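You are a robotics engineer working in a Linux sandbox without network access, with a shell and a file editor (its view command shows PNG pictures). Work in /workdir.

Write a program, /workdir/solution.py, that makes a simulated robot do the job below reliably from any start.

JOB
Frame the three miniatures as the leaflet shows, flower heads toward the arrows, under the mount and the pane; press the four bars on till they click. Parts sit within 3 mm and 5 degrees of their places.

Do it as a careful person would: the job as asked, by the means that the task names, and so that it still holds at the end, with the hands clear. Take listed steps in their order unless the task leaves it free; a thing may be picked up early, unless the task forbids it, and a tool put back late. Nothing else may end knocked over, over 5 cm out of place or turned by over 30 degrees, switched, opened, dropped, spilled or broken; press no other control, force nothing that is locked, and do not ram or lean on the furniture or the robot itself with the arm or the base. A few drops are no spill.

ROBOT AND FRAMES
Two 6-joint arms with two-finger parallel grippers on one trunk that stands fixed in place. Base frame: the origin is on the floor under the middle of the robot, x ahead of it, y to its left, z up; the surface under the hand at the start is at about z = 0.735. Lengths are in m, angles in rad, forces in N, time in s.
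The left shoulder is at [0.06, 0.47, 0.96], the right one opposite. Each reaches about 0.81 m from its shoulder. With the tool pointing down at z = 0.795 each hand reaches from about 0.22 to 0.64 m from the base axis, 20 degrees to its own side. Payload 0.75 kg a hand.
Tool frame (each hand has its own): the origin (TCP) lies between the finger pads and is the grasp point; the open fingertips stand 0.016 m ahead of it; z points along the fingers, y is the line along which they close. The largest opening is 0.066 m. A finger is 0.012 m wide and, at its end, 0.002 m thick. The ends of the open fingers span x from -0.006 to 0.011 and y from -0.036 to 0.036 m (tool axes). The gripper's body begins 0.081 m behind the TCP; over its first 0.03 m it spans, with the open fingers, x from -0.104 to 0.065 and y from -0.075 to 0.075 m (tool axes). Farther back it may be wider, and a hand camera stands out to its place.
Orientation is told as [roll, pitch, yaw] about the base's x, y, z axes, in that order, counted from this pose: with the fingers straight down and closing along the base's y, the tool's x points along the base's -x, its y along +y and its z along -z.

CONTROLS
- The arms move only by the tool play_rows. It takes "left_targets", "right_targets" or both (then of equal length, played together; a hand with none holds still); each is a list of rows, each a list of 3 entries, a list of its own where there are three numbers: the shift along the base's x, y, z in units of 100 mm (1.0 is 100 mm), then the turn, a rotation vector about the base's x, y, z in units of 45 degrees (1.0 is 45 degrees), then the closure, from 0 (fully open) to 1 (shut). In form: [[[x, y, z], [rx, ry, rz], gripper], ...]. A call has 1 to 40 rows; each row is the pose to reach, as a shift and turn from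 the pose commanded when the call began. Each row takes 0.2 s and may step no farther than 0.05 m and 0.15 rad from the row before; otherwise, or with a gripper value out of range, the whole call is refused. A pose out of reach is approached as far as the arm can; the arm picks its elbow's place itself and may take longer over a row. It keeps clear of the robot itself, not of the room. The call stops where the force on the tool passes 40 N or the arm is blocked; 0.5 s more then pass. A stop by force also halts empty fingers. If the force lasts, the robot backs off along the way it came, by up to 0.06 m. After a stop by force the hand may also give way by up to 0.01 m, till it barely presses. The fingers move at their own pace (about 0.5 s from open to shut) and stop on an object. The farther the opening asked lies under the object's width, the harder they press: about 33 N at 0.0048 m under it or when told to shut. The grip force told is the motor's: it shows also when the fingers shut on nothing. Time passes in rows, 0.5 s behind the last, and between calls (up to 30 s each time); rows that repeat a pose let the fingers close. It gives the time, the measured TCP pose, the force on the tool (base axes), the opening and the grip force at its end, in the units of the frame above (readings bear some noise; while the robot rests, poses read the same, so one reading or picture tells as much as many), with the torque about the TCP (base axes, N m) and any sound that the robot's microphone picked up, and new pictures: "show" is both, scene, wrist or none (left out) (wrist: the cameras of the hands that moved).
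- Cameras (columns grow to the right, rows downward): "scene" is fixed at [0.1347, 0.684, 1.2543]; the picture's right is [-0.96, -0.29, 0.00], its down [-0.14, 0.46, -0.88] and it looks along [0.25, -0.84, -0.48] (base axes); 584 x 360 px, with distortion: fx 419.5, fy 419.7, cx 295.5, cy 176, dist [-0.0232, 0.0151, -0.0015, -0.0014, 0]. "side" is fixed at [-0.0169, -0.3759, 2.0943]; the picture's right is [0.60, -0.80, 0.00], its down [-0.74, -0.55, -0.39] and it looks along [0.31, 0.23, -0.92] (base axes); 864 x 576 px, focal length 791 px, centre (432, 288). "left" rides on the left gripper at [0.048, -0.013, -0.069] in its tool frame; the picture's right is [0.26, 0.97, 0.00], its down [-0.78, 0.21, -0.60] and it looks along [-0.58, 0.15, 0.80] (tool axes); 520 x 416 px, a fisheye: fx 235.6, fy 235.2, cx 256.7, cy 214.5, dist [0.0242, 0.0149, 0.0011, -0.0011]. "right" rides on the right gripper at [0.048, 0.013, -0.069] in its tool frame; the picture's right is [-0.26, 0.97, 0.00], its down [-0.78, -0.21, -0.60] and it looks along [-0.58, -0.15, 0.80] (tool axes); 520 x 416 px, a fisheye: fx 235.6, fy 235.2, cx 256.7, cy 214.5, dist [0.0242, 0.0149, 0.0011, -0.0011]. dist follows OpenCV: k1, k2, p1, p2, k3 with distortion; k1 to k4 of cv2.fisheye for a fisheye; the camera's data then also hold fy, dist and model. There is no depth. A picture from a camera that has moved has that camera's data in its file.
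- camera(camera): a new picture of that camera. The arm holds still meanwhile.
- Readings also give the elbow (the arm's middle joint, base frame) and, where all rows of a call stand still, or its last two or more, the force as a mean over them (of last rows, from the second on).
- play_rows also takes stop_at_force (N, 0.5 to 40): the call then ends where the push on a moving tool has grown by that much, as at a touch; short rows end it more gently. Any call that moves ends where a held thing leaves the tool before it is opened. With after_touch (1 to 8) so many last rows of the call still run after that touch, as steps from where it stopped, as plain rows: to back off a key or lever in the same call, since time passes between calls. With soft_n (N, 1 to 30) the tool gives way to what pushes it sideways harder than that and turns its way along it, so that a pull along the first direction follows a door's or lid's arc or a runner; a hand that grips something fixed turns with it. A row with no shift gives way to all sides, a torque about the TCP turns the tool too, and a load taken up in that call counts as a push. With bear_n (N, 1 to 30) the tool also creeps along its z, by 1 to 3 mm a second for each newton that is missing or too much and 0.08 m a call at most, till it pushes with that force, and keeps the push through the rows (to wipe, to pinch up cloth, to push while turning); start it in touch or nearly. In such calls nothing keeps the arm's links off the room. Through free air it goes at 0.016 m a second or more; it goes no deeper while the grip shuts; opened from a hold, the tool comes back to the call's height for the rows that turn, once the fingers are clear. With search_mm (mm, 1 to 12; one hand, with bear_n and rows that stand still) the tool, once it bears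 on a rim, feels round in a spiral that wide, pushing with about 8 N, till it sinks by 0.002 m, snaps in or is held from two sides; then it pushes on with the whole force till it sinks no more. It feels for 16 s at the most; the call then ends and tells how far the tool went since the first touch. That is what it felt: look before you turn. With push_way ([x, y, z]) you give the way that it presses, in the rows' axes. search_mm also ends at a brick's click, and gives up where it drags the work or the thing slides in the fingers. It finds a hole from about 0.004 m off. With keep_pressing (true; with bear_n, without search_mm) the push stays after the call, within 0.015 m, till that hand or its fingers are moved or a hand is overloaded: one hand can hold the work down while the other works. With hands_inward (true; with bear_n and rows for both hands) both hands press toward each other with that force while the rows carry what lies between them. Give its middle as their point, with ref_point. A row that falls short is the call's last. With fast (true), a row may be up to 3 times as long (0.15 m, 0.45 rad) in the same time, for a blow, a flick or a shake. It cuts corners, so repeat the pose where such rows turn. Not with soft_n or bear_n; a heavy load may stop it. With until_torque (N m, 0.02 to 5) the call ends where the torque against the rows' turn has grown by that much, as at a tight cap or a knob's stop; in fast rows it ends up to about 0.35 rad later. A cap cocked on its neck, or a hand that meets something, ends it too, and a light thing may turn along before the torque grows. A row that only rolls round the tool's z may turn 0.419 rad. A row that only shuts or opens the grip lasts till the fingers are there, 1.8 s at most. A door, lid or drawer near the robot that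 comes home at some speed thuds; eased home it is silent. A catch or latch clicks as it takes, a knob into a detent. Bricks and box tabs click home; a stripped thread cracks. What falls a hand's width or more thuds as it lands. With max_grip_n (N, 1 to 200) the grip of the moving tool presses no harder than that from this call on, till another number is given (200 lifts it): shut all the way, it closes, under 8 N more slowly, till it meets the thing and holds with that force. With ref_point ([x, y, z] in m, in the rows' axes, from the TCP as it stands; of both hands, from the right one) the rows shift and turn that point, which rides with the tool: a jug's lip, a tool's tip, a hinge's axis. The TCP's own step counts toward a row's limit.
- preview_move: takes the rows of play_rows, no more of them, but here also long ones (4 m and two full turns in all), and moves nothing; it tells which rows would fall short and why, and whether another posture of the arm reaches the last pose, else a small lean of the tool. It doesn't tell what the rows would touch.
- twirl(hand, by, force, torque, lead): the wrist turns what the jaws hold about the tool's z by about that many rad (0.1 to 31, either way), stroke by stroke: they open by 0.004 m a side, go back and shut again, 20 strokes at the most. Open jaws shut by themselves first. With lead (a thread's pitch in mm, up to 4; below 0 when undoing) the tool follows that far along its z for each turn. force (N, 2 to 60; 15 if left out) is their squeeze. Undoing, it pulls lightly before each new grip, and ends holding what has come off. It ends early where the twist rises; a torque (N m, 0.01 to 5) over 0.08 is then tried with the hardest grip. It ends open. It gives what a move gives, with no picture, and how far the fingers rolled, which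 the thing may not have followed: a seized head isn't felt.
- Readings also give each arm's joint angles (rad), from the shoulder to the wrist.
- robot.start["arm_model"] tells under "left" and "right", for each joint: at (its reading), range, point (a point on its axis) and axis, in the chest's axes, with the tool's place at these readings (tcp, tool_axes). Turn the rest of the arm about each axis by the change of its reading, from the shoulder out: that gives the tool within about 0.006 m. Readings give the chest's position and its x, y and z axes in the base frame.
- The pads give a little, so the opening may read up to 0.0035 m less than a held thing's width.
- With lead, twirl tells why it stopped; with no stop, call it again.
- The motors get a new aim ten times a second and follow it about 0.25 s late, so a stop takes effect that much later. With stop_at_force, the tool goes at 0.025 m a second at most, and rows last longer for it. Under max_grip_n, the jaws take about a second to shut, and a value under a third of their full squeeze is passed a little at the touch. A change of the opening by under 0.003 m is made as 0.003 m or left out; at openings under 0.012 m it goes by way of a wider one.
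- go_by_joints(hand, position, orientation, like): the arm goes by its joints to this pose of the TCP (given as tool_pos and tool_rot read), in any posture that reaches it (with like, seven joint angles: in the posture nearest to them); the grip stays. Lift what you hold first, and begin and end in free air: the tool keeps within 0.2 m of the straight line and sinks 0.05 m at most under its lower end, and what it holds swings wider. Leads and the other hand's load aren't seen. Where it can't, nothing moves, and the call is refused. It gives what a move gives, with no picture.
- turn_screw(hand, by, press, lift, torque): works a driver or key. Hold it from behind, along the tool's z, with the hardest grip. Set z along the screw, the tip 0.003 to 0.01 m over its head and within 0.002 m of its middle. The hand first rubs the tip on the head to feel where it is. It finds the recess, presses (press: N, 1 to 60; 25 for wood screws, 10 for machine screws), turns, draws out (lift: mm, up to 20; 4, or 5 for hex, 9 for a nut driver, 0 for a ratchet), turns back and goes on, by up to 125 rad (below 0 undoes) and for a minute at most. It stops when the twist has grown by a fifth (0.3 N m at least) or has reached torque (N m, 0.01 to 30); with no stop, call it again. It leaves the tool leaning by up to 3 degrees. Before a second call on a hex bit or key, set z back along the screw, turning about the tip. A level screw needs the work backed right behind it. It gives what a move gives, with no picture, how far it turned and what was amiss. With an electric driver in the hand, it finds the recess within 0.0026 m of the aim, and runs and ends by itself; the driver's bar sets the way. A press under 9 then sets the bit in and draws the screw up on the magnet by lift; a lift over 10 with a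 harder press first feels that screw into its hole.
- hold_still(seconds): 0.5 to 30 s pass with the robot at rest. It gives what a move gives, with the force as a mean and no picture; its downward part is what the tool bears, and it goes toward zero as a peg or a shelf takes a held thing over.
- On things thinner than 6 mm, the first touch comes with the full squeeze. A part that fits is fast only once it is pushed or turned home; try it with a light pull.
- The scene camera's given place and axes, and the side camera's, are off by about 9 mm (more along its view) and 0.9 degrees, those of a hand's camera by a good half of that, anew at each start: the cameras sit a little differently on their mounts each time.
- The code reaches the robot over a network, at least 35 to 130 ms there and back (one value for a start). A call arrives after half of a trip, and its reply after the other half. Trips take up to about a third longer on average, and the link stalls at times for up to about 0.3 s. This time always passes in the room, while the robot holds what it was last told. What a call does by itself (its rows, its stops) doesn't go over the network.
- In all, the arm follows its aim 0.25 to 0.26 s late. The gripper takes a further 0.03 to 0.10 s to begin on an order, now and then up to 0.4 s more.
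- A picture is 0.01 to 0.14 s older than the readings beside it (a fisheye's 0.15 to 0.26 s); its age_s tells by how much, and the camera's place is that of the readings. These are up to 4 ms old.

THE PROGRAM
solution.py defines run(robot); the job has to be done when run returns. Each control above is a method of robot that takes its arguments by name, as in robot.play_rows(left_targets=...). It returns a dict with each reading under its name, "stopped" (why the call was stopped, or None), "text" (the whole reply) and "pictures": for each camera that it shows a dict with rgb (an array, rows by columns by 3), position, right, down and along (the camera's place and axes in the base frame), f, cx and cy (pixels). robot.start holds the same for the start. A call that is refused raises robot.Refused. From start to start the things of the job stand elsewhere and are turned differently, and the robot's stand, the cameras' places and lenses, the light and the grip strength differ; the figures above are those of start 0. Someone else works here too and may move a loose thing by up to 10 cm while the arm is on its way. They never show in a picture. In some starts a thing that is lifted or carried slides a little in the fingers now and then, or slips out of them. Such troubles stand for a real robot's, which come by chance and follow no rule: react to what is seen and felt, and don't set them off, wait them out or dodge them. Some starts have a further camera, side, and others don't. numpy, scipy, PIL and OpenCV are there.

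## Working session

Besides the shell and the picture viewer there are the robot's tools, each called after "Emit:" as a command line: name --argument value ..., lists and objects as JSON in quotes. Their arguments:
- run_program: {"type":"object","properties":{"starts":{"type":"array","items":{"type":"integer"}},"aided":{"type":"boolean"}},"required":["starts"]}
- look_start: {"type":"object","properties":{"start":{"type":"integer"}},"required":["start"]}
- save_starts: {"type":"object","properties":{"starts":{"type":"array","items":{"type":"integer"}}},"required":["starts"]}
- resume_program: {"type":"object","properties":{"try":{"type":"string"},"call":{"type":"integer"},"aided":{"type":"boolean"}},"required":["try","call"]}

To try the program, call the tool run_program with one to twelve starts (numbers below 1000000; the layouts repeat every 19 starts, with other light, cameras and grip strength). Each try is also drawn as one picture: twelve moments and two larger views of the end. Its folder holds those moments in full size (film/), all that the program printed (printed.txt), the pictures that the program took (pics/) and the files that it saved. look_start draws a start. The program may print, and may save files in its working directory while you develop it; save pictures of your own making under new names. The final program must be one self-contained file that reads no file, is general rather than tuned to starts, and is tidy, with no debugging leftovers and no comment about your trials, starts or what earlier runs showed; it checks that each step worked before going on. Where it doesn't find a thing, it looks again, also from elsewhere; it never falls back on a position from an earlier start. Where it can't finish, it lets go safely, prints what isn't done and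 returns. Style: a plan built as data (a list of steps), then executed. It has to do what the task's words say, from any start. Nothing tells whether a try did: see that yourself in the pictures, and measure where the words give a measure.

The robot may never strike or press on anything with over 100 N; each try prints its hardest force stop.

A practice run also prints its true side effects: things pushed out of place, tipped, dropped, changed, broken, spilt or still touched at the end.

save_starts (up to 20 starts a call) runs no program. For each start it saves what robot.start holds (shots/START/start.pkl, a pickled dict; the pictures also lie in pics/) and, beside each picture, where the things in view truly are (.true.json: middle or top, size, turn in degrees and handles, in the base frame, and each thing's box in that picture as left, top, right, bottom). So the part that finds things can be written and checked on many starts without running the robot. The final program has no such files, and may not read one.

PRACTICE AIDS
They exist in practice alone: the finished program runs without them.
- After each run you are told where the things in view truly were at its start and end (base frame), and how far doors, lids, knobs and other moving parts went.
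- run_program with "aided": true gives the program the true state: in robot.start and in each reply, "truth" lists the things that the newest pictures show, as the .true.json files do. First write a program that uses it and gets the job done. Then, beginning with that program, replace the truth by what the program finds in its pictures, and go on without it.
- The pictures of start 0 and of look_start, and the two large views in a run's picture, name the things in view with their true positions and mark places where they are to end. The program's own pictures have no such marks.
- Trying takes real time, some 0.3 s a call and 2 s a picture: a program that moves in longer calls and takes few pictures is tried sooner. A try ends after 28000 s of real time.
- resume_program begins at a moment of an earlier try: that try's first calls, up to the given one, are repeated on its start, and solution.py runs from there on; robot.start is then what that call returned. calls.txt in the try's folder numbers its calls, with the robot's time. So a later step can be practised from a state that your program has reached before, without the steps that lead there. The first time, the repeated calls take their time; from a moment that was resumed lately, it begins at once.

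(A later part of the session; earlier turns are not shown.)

```bash
cd /workdir; ls -la . w src runs
```

```text
.:
total 44
drwxr-xr-x  8 agent agent 4096 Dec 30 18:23 .
drwxr-xr-x 22 root  root  4096 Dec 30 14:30 ..
drwxr-xr-x  2 agent agent 4096 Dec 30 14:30 pics
drwxr-xr-x  7 agent agent 4096 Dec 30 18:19 runs
drwxr-xr-x 22 agent agent 4096 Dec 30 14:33 shots
-rw-r--r--  1 agent agent 4302 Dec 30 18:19 solution.py
drwxr-xr-x  2 agent agent 4096 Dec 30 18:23 src
drwxr-xr-x  3 agent agent 4096 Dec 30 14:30 start0
drwxr-xr-x  2 agent agent 4096 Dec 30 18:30 w

runs:
total 28
drwxr-xr-x 7 agent agent 4096 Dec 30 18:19 .
drwxr-xr-x 8 agent agent 4096 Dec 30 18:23 ..
drwxr-xr-x 4 agent agent 4096 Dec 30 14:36 002_start5
drwxr-xr-x 4 agent agent 4096 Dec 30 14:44 003_start5
drwxr-xr-x 4 agent agent 4096 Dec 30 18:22 004_start1
drwxr-xr-x 4 agent agent 4096 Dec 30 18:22 004_start15
drwxr-xr-x 4 agent agent 4096 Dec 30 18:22 004_start8

src:
total 32
drwxr-xr-x 2 agent agent 4096 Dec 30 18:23 .
drwxr-xr-x 8 agent agent 4096 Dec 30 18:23 ..
-rw-r--r-- 1 agent agent 1904 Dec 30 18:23 a_geom.py
-rw-r--r-- 1 agent agent 7944 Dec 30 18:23 b_shapes.py
-rw-r--r-- 1 agent agent 8715 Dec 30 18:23 c_track.py

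w:
total 25292
drwxr-xr-x 2 agent agent    4096 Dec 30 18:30 .
drwxr-xr-x 8 agent agent    4096 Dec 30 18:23 ..
-rw-r--r-- 1 agent agent 4569967 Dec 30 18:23 a.png
-rw-r--r-- 1 agent agent     656 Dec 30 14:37 an1.py
-rw-r--r-- 1 agent agent     515 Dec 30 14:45 an2.py
-rw-r--r-- 1 agent agent 1111661 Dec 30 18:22 b.png
-rw-r--r-- 1 agent agent    3255 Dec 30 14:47 ba1.py
-rw-r--r-- 1 agent agent    1833 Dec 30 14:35 base0.py
-rw-r--r-- 1 agent agent    1146 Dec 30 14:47 cam.py
-rw-r--r-- 1 agent agent    1290 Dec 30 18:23 dev.py
-rw-r--r-- 1 agent agent    2429 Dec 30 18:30 f1.py
-rw-r--r-- 1 agent agent    1011 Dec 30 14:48 g1.py
-rw-r--r-- 1 agent agent     697 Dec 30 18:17 g2.py
-rw-r--r-- 1 agent agent    1270 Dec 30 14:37 kin.py
-rw-r--r-- 1 agent agent     762 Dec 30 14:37 mont.py
-rw-r--r-- 1 agent agent    1020 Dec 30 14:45 plot.py
-rw-r--r-- 1 agent agent 5878023 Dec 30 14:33 scenes.png
-rw-r--r-- 1 agent agent 4111316 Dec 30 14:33 side0.png
-rw-r--r-- 1 agent agent 4723267 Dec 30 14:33 side1.png
-rw-r--r-- 1 agent agent 4060768 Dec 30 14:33 side2.png
-rw-r--r-- 1 agent agent 1332711 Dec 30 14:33 side3.png
-rw-r--r-- 1 agent agent     706 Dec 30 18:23 t1.py
-rw-r--r-- 1 agent agent   25738 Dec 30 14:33 truth.txt
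-rw-r--r-- 1 agent agent     863 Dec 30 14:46 zoom.py
```

```bash
cd /workdir; cat src/a_geom.py src/b_shapes.py
```

```text
import itertools
from dataclasses import dataclass

import cv2
import numpy as np
from scipy.ndimage import gaussian_filter1d
from scipy.spatial import ConvexHull
from scipy.spatial.transform import Rotation

MM = 1e-3
DEG = np.pi / 180
X_AXIS, Y_AXIS, Z_AXIS = np.eye(3)
inv = np.linalg.inv
norm = np.linalg.norm


# ---------------------------------------------------------------- rigid motions

def turn(vector):
    return cv2.Rodrigues(np.asarray(vector, float))[0]


def turn_of(matrix):
    return Rotation.from_matrix(matrix[:3, :3]).as_rotvec()


def pose(place=(0, 0, 0), axes=None):
    matrix = np.eye(4)
    matrix[:3, 3] = place
    if axes is not None:
        matrix[:3, :3] = axes
    return matrix


def flat(x, y, z, yaw=0.0):
    return pose((x, y, z), turn(Z_AXIS * yaw))


def yaw_of(matrix):
    return np.arctan2(matrix[1, 0], matrix[0, 0])


def motion(six):
    """The pose made of a shift and a rotation vector."""
    return pose(six[:3], turn(six[3:]))


def six_of(matrix):
    return np.r_[matrix[:3, 3], turn_of(matrix)]


def carry(matrix, points):
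    return np.asarray(points) @ matrix[:3, :3].T + matrix[:3, 3]


def unit(vectors):
    vectors = np.asarray(vectors, float)
    return vectors / np.maximum(norm(vectors, axis=-1, keepdims=True), 1e-12)


def squared_up(axes):
    left, _, right = np.linalg.svd(axes)
    return left @ right


def adjoint(matrix):
    axes = matrix[:3, :3]
    return np.block([[axes, np.cross(matrix[:3, 3], axes.T).T], [np.zeros((3, 3)), axes]])


def spread(shift_mm, turn_deg, about=None):
    """Covariance of a small motion, given along the axes of the pose `about`."""
    sigma = np.r_[np.ones(3) * shift_mm * MM, np.ones(3) * turn_deg * DEG]
    change = np.eye(6) if about is None else adjoint(about)
    return change @ np.diag(sigma ** 2) @ change.T


def raised(matrix, height):
    return pose(Z_AXIS * height) @ matrix


# ---------------------------------------------------------------- shapes of the things

BRIGHT = unit([1, 1, 1])
DARK = -BRIGHT
WOODEN = unit([1, 0.2, -1])
GREENER = unit([-1, 0.15, 0.15])
TINTED = unit([-1, 0.7, 0.3])
GOLDEN = unit([1, 0.8, -0.6])
UNSEEN = np.zeros(3)


class Shape:
    """Edge samples and solid boxes of a rigid thing. Built in mm, kept in m.

    Each sample lies on the rim of a face. It has the colour step onto that face for the case that
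    the rim is an outline, and for the case that the wall below the rim is in sight.
    """

    def __init__(self):
        self.samples, self.boxes, self.edges = [], [], 0

    def edge(self, start, end, outward, outline, crease=None, drop=0.0, step=3.0, face=Z_AXIS):
        start, end = np.array(start, float), np.array(end, float)
        length = norm(end - start)
        trim = min(1.5, length / 4)
        count = max(1, round((length - 2 * trim) / step))
        crease = outline if crease is None else crease
        along = (end - start) / length
        for at in trim + (np.arange(count) + 0.5) * (length - 2 * trim) / count:
            self.samples.append(np.r_[(start + at * along) * MM, along, outward, face, outline, crease,
                                      drop * MM, length / count * MM, self.edges])
        self.edges += 1

    def rim(self, u0, u1, v0, v1, z, outline, crease=None, drop=0.0, step=3.0, hole=False, sides="uUvV"):
        """The chosen sides of a level rectangle, or of a rectangular hole."""
        lines = {"u": ((u0, v0), (u0, v1), -X_AXIS), "U": ((u1, v0), (u1, v1), X_AXIS),
                 "v": ((u0, v0), (u1, v0), -Y_AXIS), "V": ((u0, v1), (u1, v1), Y_AXIS)}
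        for side in sides:
            start, end, outward = lines[side]
            self.edge((*start, z), (*end, z), -outward if hole else outward, outline, crease, drop, step)

    def box(self, u0, u1, v0, v1, z0, z1):
        self.boxes.append(np.array([[u0, v0, z0], [u1, v1, z1]]) * MM)

    def done(self):
        table = np.array(self.samples)
        self.points, self.along, self.outward, self.face, self.outline, self.crease = (
            table[:, k:k + 3] for k in range(0, 18, 3))
        self.drop, self.spacing, self.edge_of = table[:, 18], table[:, 19], table[:, 20].astype(int)
        self.boxes = np.array(self.boxes).reshape(-1, 2, 3)
        return self

    def hides(self, eye, points, grow):
        """Which points lie behind the boxes (grown by a margin), seen from the eye."""
        way = points - eye
        way = np.where(np.abs(way) < 1e-9, 1e-9, way)[:, None]
        low, high = (self.boxes[:, 0] - grow - eye) / way, (self.boxes[:, 1] + grow - eye) / way
        enter, leave = np.minimum(low, high).max(2), np.maximum(low, high).min(2)
        return ((enter < leave) & (enter < 1) & (leave > 0)).any(1)


FRAME_DIMS = dict(length=112.5, width=47.3, wall=25.0, floor=14.6, spacer=20.2, rebate_u=96.5, rebate_v=31.0,
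                  pitch=60.0, notch=13.2, pocket=21.6, label=20.0, label_z=14.6, arrow=12.0, base=2.0, tip=16.0)


def frame_shape(length, width, wall, floor, spacer, rebate_u, rebate_v, pitch, notch, pocket, label, label_z,
                arrow, base, tip):
    """The frame: u runs to the right, v toward the arrows' tips, z up from the table."""
    shape = Shape()
    shape.box(-length, length, -width, width, 0, floor)
    shape.rim(-length, length, -width, width, 0, UNSEEN, DARK, step=5)
    middles = (-pitch, 0, pitch)
    cuts = [-length] + [middle + side * notch for middle in middles for side in (-1, 1)] + [length]
    for side, outer, inner in ((-1, "v", "V"), (1, "V", "v")):
        v0, v1 = sorted((side * rebate_v, side * width))
        for u0, u1 in zip(cuts[::2], cuts[1::2]):
            shape.box(u0, u1, v0, v1, floor, wall)
            shape.rim(u0, u1, v0, v1, wall, DARK, BRIGHT, wall, sides=outer)
            shape.rim(max(u0, -rebate_u), min(u1, rebate_u), v0, v1, wall, DARK, BRIGHT, wall - spacer, sides=inner)
            shape.rim(u0, u1, v0, v1, wall, UNSEEN, BRIGHT, wall - floor,
                      sides="u" * (u0 > -length) + "U" * (u1 < length))
        v0, v1 = sorted((side * pocket, side * rebate_v))
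        for middle in middles:
            shape.rim(middle - notch, middle + notch, -width, width, floor, DARK, BRIGHT, floor, sides=outer)
            for way, free in ((-1, "U"), (1, "u")):
                u0, u1 = sorted((middle + way * notch, middle + way * pocket))
                shape.box(u0, u1, v0, v1, floor, spacer)
                shape.rim(u0, u1, v0, v1, spacer, BRIGHT, BRIGHT, spacer - floor, sides=free)
                shape.rim(u0, u1, v0, v1, spacer, UNSEEN, BRIGHT, spacer - floor, sides=inner)
    for side, outer, inner in ((-1, "u", "U"), (1, "U", "u")):
        u0, u1 = sorted((side * rebate_u, side * length))
        shape.box(u0, u1, -rebate_v, rebate_v, floor, wall)
        shape.rim(u0, u1, -width, width, wall, DARK, BRIGHT, wall, sides=outer)
        shape.rim(u0, u1, -rebate_v, rebate_v, wall, DARK, BRIGHT, wall - spacer, sides=inner)
    cuts = [-rebate_u] + [middle + side * pocket for middle in middles for side in (-1, 1)] + [rebate_u]
    for u0, u1 in zip(cuts[::2], cuts[1::2]):
        shape.box(u0, u1, -rebate_v, rebate_v, floor, spacer)
        shape.rim(u0, u1, -pocket, pocket, spacer, UNSEEN, BRIGHT, spacer - floor,
                  sides="u" * (u0 > -rebate_u) + "U" * (u1 < rebate_u))
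    for middle in middles:
        shape.rim(middle - label, middle + label, -label, label, label_z, BRIGHT)
        corners = np.array([(middle - arrow, base, label_z), (middle + arrow, base, label_z), (middle, tip, label_z)])
        for start, end in zip(corners, np.roll(corners, -1, 0)):
            shape.edge(start, end, unit(np.cross(end - start, Z_AXIS)), DARK, step=2)
    for u, v in itertools.product((-1, 1), repeat=2):
        for pin_u, pin_v in ((85 * u, 37 * v), (102 * u, 15 * v)):
            shape.box(pin_u - 3, pin_u + 3, pin_v - 3, pin_v + 3, wall, wall + 6.5)
    return shape.done()


def board_shape(u=140.0, v=125.0, top=6.0):
    shape = Shape()
    shape.box(-u, u, -v, v, 0, top)
    shape.rim(-u, u, -v, v, top, WOODEN, WOODEN, top, step=6)
    return shape.done()


def miniature_shape(half=21.0, top=6.0):
    shape = Shape()
    shape.box(-half, half, -half, half, 0, top)
    shape.rim(-half, half, -half, half, top, BRIGHT, BRIGHT, step=1.5)
    return shape.done()


def mount_shape(u=95.0, v=30.0, top=2.0, window=18.0, pitch=60.0):
    shape = Shape()
    shape.rim(-u, u, -v, v, top, GREENER, UNSEEN)
    shape.rim(-u, u, -v, v, 0, UNSEEN, GREENER)
    cuts = [-u]
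    for middle in (-pitch, 0, pitch):
        shape.rim(middle - window, middle + window, -window, window, top, GREENER, UNSEEN, hole=True, step=2)
        shape.rim(middle - window, middle + window, -window, window, 0, UNSEEN, GREENER, hole=True, step=2)
        cuts += [middle - window, middle + window]
    for u0, u1 in zip(cuts[::2], cuts[1::2] + [u]):
        shape.box(u0, u1, -window, window, 0, top)
    shape.box(-u, u, -v, -window, 0, top)
    shape.box(-u, u, window, v, 0, top)
    return shape.done()


def pane_shape(u=95.0, v=30.0, top=2.0):
    shape = Shape()
    shape.rim(-u, u, -v, v, top, TINTED, UNSEEN, step=2)
    shape.rim(-u, u, -v, v, 0, UNSEEN, TINTED, step=2)
    return shape.done()


def bar_shape(u, v=10.5, top=13.0, gold=7.0, shoulder=9.5):
    shape = Shape()
    shape.box(-u, u, -v, v, 0, shoulder)
    shape.box(-u, u, -gold, gold, shoulder, top)
    step = 3 if u > 50 else 2
    shape.rim(-u, u, -gold, gold, top, GOLDEN, sides="vV", step=step)
    shape.rim(-u, u, -gold, gold, top, unit([0.5, 0.4, -1]), GOLDEN, sides="uU", step=1)
    shape.rim(-u, u, -v, v, shoulder, DARK, UNSEEN, sides="vV", step=step)
    shape.rim(-u, u, -v, v, 0, UNSEEN, DARK, sides="vV", step=step)
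    shape.rim(-u, u, -v, v, 0, UNSEEN, DARK, sides="uU", step=1.5)
    return shape.done()
```

```bash
cd /workdir; cat src/c_track.py; cat w/base0.py w/kin.py w/dev.py
```

```text
# ---------------------------------------------------------------- fitting shapes to a hand camera's picture

@dataclass
class Fit:
    """A shape's pose in the camera, what the picture tells about it, and how much of it was found."""
    pose: np.ndarray
    information: np.ndarray
    found: int
    share: float
    error: float


class View:
    """One picture of a hand camera."""

    def __init__(self, picture):
        self.rgb = picture["rgb"].astype(np.float32)
        self.focal = np.array([picture["f"], picture.get("fy", picture["f"])])
        self.centre = np.array([picture["cx"], picture["cy"]])
        self.bend = np.r_[np.asarray(picture["dist"])[3::-1], 1.0]
        height, width = self.rgb.shape[:2]
        columns, rows = np.meshgrid(np.arange(width), np.arange(height))
        radius = np.hypot(columns - self.centre[0], rows - self.centre[1])
        lit = cv2.blur(self.rgb.max(2), (5, 5)) > 20
        self.lens = radius < np.percentile(radius[lit], 99.9) - 5
        self.lens[:2] = self.lens[-2:] = self.lens[:, :2] = self.lens[:, -2:] = False
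        self.clear = self.lens
        self.slopes = None

    def project(self, points):
        off_axis = np.hypot(points[..., 0], points[..., 1])
        angle = np.arctan2(off_axis, points[..., 2])
        scale = angle * np.polyval(self.bend, angle ** 2) / np.maximum(off_axis, 1e-12)
        return points[..., :2] * scale[..., None] * self.focal + self.centre

    def rays(self, pixels):
        bent = (np.asarray(pixels, float) - self.centre) / self.focal
        angle = length = norm(bent, axis=-1, keepdims=True)
        for _ in range(6):
            angle = length / np.polyval(self.bend, angle ** 2)
        return np.concatenate([unit(bent) * np.sin(angle), np.cos(angle)], -1)

    def shows(self, pixels):
        height, width = self.clear.shape
        at = np.rint(pixels).astype(int)
        return self.clear[at[..., 1].clip(0, height - 1), at[..., 0].clip(0, width - 1)]

    def colours(self, pixels):
        pixels = pixels.astype(np.float32)
        return cv2.remap(self.rgb, pixels, None, cv2.INTER_CUBIC, borderMode=cv2.BORDER_REPLICATE)

    def rates(self, at, points):
        """Pixels of the points of a thing at the pose `at`, and their rates with its small motions."""
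        seen = carry(at, points)
        pixels = self.project(seen)
        by_shift = np.stack([self.project(seen + 1e-5 * axis) - pixels for axis in at[:3, :3].T], -1) / 1e-5
        return pixels, np.concatenate([by_shift, np.cross(points[:, None], by_shift)], -1)

    def edges(self, shape, at, hiders):
        """The samples in sight: indices, pixels, normals onto their faces, colour steps and weights."""
        eye = inv(at)[:3, 3]
        to_eye = eye - shape.points
        walled = (to_eye * shape.outward).sum(1) > 0
        contrast = np.where(walled[:, None], shape.crease, shape.outline)
        pixels, rates = self.rates(at, shape.points)
        tangent, outward, down = ((rates[..., :3] @ way[..., None])[..., 0]
                                  for way in (shape.along, shape.outward, -shape.face))
        normal = unit(tangent[:, ::-1] * [1, -1])
        normal *= -np.sign((normal * outward).sum(1, keepdims=True))
        wall = np.abs((down * normal).sum(1)) * shape.drop
        keep = contrast.any(1) & self.shows(pixels) & ((unit(to_eye) * shape.face).sum(1) > 0.1)
        keep &= ~(walled & (wall > 0.4) & (wall < 2.0))
        index = np.flatnonzero(keep)
        index = index[~shape.hides(eye, shape.points[index] + 0.1 * MM * unit(to_eye[index]), -0.02 * MM)]
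        for other, other_at in hiders:
            into = inv(other_at) @ at
            index = index[~other.hides(carry(into, eye), carry(into, shape.points[index]), 0.8 * MM)]
        weight = np.minimum(1, norm(tangent[index], axis=1) * shape.spacing[index] / 4)
        return index, pixels[index], normal[index], contrast[index], weight

    def steps(self, pixels, normal, contrast, reach, least):
        """Offsets and strengths of the three best colour steps across each sample."""
        across = np.arange(-reach - 2, reach + 2.01, 0.5)
        line = pixels[:, None] + normal[:, None] * across[:, None]
        beside = 1.2 * (normal[:, ::-1] * [1, -1])[:, None]
        colour = sum(self.colours(line + side * beside) for side in (-1, 0, 1)) / 3
        rise = 2 * gaussian_filter1d((colour * contrast[:, None]).sum(2), 1.2, axis=1, order=1, mode="nearest")
        before, here, after = rise[:, 3:-5], rise[:, 4:-4], rise[:, 5:-3]
        peak = (here > before) & (here >= after) & (here > least) & self.shows(line[:, 4:-4])
        offset = across[4:-4] + 0.25 * (before - after) / np.minimum(before - 2 * here + after, -1e-6)
        best = np.argsort(-(here * peak), 1)[:, :3]
        return np.take_along_axis(offset, best, 1), np.take_along_axis(here * peak, best, 1)

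    def refine(self, shape, at, expected, doubt, hiders=(), reaches=(5, 3, 2), least=3.0):
        """Moves the shape onto the edges near it, weighed against where it was expected."""
        prior = inv(doubt)
        for reach in reaches:
            index, pixels, normal, contrast, weight = self.edges(shape, at, hiders)
            if len(index) < 8:
                return Fit(at, np.zeros((6, 6)), 0, 0.0, 9.0)
            offsets, strength = self.steps(pixels, normal, contrast, reach, least)
            trust = np.minimum(strength / (4 * least), 1) * np.sqrt(strength / (strength[:, :1] + 1e-6))
            for scale in reach * np.array([0.6, 0.4, 0.3, 0.25]):
                now, rates = self.rates(at, shape.points[index])
                rows = (normal[:, None] @ rates)[:, 0]
                misses = offsets - ((now - pixels) * normal).sum(1, keepdims=True)
                votes = trust / (1 + (misses / scale) ** 2) ** 2
                miss = np.take_along_axis(misses, votes.argmax(1)[:, None], 1)[:, 0]
                pull = rows.T * (weight * votes.max(1)) / (0.6 + scale / 2) ** 2
                information = pull @ rows
                step = np.linalg.solve(information + prior, pull @ miss - prior @ six_of(inv(expected) @ at))
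                at = at @ motion(step)
        good = (np.abs(miss) < 1) & (votes.max(1) > 0.02)
        error = float(np.sqrt(np.mean(miss[good] ** 2))) if good.any() else 9.0
        return Fit(at, information, int(weight[good].sum()), float(weight[good].sum() / weight.sum()), error)

    def guesses(self, shape, at, doubt, hiders, least, count=5):
        """The poses within the doubt that match the picture's coarse edges best."""
        index, pixels, normal, contrast, _ = self.edges(shape, at, hiders)
        if len(index) < 8:
            return []
        some = np.unique(np.linspace(0, len(index) - 1, 160).astype(int))
        pixels, normal, contrast = pixels[some], normal[some], contrast[some]
        rates = self.rates(at, shape.points[index[some]])[1]
        root = np.linalg.cholesky(doubt)
        _, sizes, ways = np.linalg.svd((rates @ root).reshape(-1, 6), full_matrices=False)
        sizes /= np.sqrt(len(some))
        if sizes[0] < 1.5:
            return []
        if self.slopes is None:
            soft = cv2.GaussianBlur(self.rgb, (0, 0), 1.5)
            self.slopes = np.concatenate(np.gradient(soft, axis=(1, 0)), 2) * self.clear[..., None]
        trials = int(np.clip(3 * np.prod(np.maximum(1, 1.5 * sizes)), 200, 12000))
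        draws = 1.25 * np.random.default_rng(0).standard_normal((trials, 6)) * (sizes > 1.2)
        moves = draws @ ways @ root.T
        spots = np.rint(pixels + np.einsum("nij,mj->mni", rates, moves)).astype(int)
        height, width = self.clear.shape
        wanted = (normal[:, :, None] * contrast[:, None]).reshape(-1, 6).astype(np.float32)
        slopes = self.slopes[spots[..., 1].clip(0, height - 1), spots[..., 0].clip(0, width - 1)]
        score = np.tanh(np.einsum("mnk,nk->mn", slopes, wanted) / (2.5 * least)).mean(1) - 0.004 * (draws ** 2).sum(1)
        chosen = []
        for k in np.argsort(-score)[:60]:
            if all(norm((draws[k] - draws[j]) * sizes) > 4 for j in chosen):
                chosen.append(k)
        return [at @ motion(moves[k]) for k in chosen[:count]]

    def fit(self, shape, expected, doubt, hiders=(), least=3.0):
        """The best fit of a shape that is expected at a pose in the camera, with a covariance."""
        starts = [expected] + self.guesses(shape, expected, doubt, hiders, least)
        fits = [self.refine(shape, at, expected, doubt, hiders, least=least) for at in starts]
        best = max(fits, key=lambda fit: fit.found * fit.share * (1.5 - fit.error))
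        return self.refine(shape, best.pose, expected, doubt, hiders, (2, 2), least)


import numpy as np, pickle, time, os
from scipy.spatial.transform import Rotation as Rot
DOWN=np.diag([-1.,1.,-1.])
def rmat(rpy): return Rot.from_euler('xyz',rpy).as_matrix()@DOWN
class R:
    def __init__(s,robot):
        s.r=robot; s.last=robot.start; s.log=[]
        s.cmd={h:[np.array(s.last[h+'_tool_pos']),rmat(s.last[h+'_tool_rot'])] for h in('left','right')}
        s.g={'left':0.,'right':0.}
        s.keep('start',robot.start)
    def keep(s,tag,r):
        s.log.append((tag,{h:(s.cmd[h][0].copy(),s.cmd[h][1].copy()) for h in s.cmd},r))
    def rows(s,h,p,Rm,g,step=0.03,hold=0):
        p0,R0=s.cmd[h]
        d=np.array(p)-p0; w=Rot.from_matrix(Rm@R0.T).as_rotvec()
        n=int(max(1,np.ceil(np.linalg.norm(d)/step),np.ceil(np.linalg.norm(w)/0.14)))
        return [[list(d*min(k,n)/n*10),list(w*min(k,n)/n/(np.pi/4)),g] for k in range(1,n+1+hold)]
    def move(s,h,p,Rm=None,g=None,step=0.03,hold=0,tag='',quiet=False,**kw):
        if Rm is None: Rm=s.cmd[h][1]
        if g is None: g=s.g[h]
        r=s.r.play_rows(**{h+'_targets':s.rows(h,p,Rm,g,step,hold)},**kw)
        s.cmd[h]=[np.array(p,float),Rm]; s.g[h]=g; s.last=r
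        s.keep(tag,r)
        if not quiet: s.show(h,tag)
        return r
    def show(s,h,tag=''):
        r=s.last;p,Rm=s.cmd[h]
        print(tag,h,'t',r['t'],'cmd',np.round(p,4),'err mm',np.round((r[h+'_tool_pos']-p)*1e3,1),'rot err',np.round(np.degrees(Rot.from_matrix(rmat(r[h+'_tool_rot'])@Rm.T).as_rotvec()),2),'F',r[h+'_contact_force'],'w',r[h+'_grip_width'],r[h+'_finger_force'],r['stopped'] or '')
    def pic(s,c,tag=''):
        r=s.r.camera(camera=c); s.keep(tag,r); return r
    def save(s): pickle.dump(s.log,open('log.pkl','wb'))
def ori(yaw,tilt=0):
    return Rot.from_euler('z',yaw,degrees=True).as_matrix()@Rot.from_euler('y',tilt,degrees=True).as_matrix()@DOWN
import numpy as np
from scipy.spatial.transform import Rotation as Rot
DOWN=np.diag([-1.,1.,-1.])
def rmat(rpy): return Rot.from_euler('xyz',rpy).as_matrix()@DOWN
def rv(w): return Rot.from_rotvec(w).as_matrix()
def lg(R): return Rot.from_matrix(R).as_rotvec()
J6=[0,1,3,4,5,6]
class Kin:
    def __init__(s,start,h):
        m=start['arm_model'][h]; c=np.array([0,0,0.96])
        s.q0=np.array(m['at'])[J6]; s.P=np.array(m['point'])[J6]+c; s.A=np.array(m['axis'])[J6]; s.A/=np.linalg.norm(s.A,axis=1)[:,None]
        s.tcp=np.array(m['tcp'])+c; u,_,v=np.linalg.svd(np.array(m['tool_axes']).T); s.R=u@v
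        s.lim=np.array(m['range'])[J6]
    def fk(s,q,jac=False):
        R=np.eye(3);t=np.zeros(3);P=[];A=[]
        for p,a,d in zip(s.P,s.A,q-s.q0):
            P.append(R@p+t);A.append(R@a)
            r=rv(a*d); t=R@(p-r@p)+t; R=R@r
        x=R@s.tcp+t
        if jac:
            A=np.array(A);return x,R@s.R,np.vstack([np.cross(A,x-np.array(P)).T,A.T])
        return x,R@s.R
    def ik(s,x,R,q):
        q=np.array(q,float)
        for _ in range(30):
            p,Q,J=s.fk(q,True); e=np.r_[x-p,lg(R@Q.T)]
            if np.abs(e).max()<1e-7: break
            d=np.linalg.solve(J.T@J+1e-7*np.eye(6),J.T@e); q+=d*min(1,0.4/np.abs(d).max())
        return q
import sys,pickle,glob,time,json; sys.path.insert(0,'/workdir/w')
for f in sorted(glob.glob('/workdir/src/[a-y]_*.py')): exec(compile(open(f).read(),f,'exec'))
np.set_printoptions(suppress=True,precision=2,linewidth=200)
from kin import rmat,Kin,J6
def campose(d): return pose(d['position'],squared_up(np.array([d['right'],d['down'],d['along']]).T))
def draw(v,items,s=2,gamma=.7):
    im=cv2.resize((255*(v.rgb[...,::-1].clip(0,255)/255)**gamma).astype(np.uint8),None,fx=s,fy=s,interpolation=cv2.INTER_CUBIC)
    m=cv2.resize(v.clear.astype(np.uint8),None,fx=s,fy=s,interpolation=cv2.INTER_NEAREST)
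    cv2.drawContours(im,cv2.findContours(m,cv2.RETR_LIST,cv2.CHAIN_APPROX_NONE)[0],-1,(255,120,0),1)
    for it in items:
        sh,at=it[:2]; hid=it[2] if len(it)>2 else ()
        idx,px,n,c,w=v.edges(sh,at,hid)
        if not len(idx): continue
        o,st=v.steps(px,n,c,2,1.0); ok=((np.abs(o)<.7)&(st>0)).any(1)
        for p,k in zip(px,ok): cv2.circle(im,tuple(np.rint(((p+.5)*s-.5)*16).astype(int)),16 if s>1.5 else 8,(0,255,0) if k else (0,0,255),-1,cv2.LINE_AA,4)
    return im
def sheet(ims,out,cols=3):
    ims=list(ims)
    while len(ims)%cols and len(ims)>cols: ims.append(ims[0]*0)
    cv2.imwrite(out,np.vstack([np.hstack(ims[k:k+cols]) for k in range(0,len(ims),cols)]))
```

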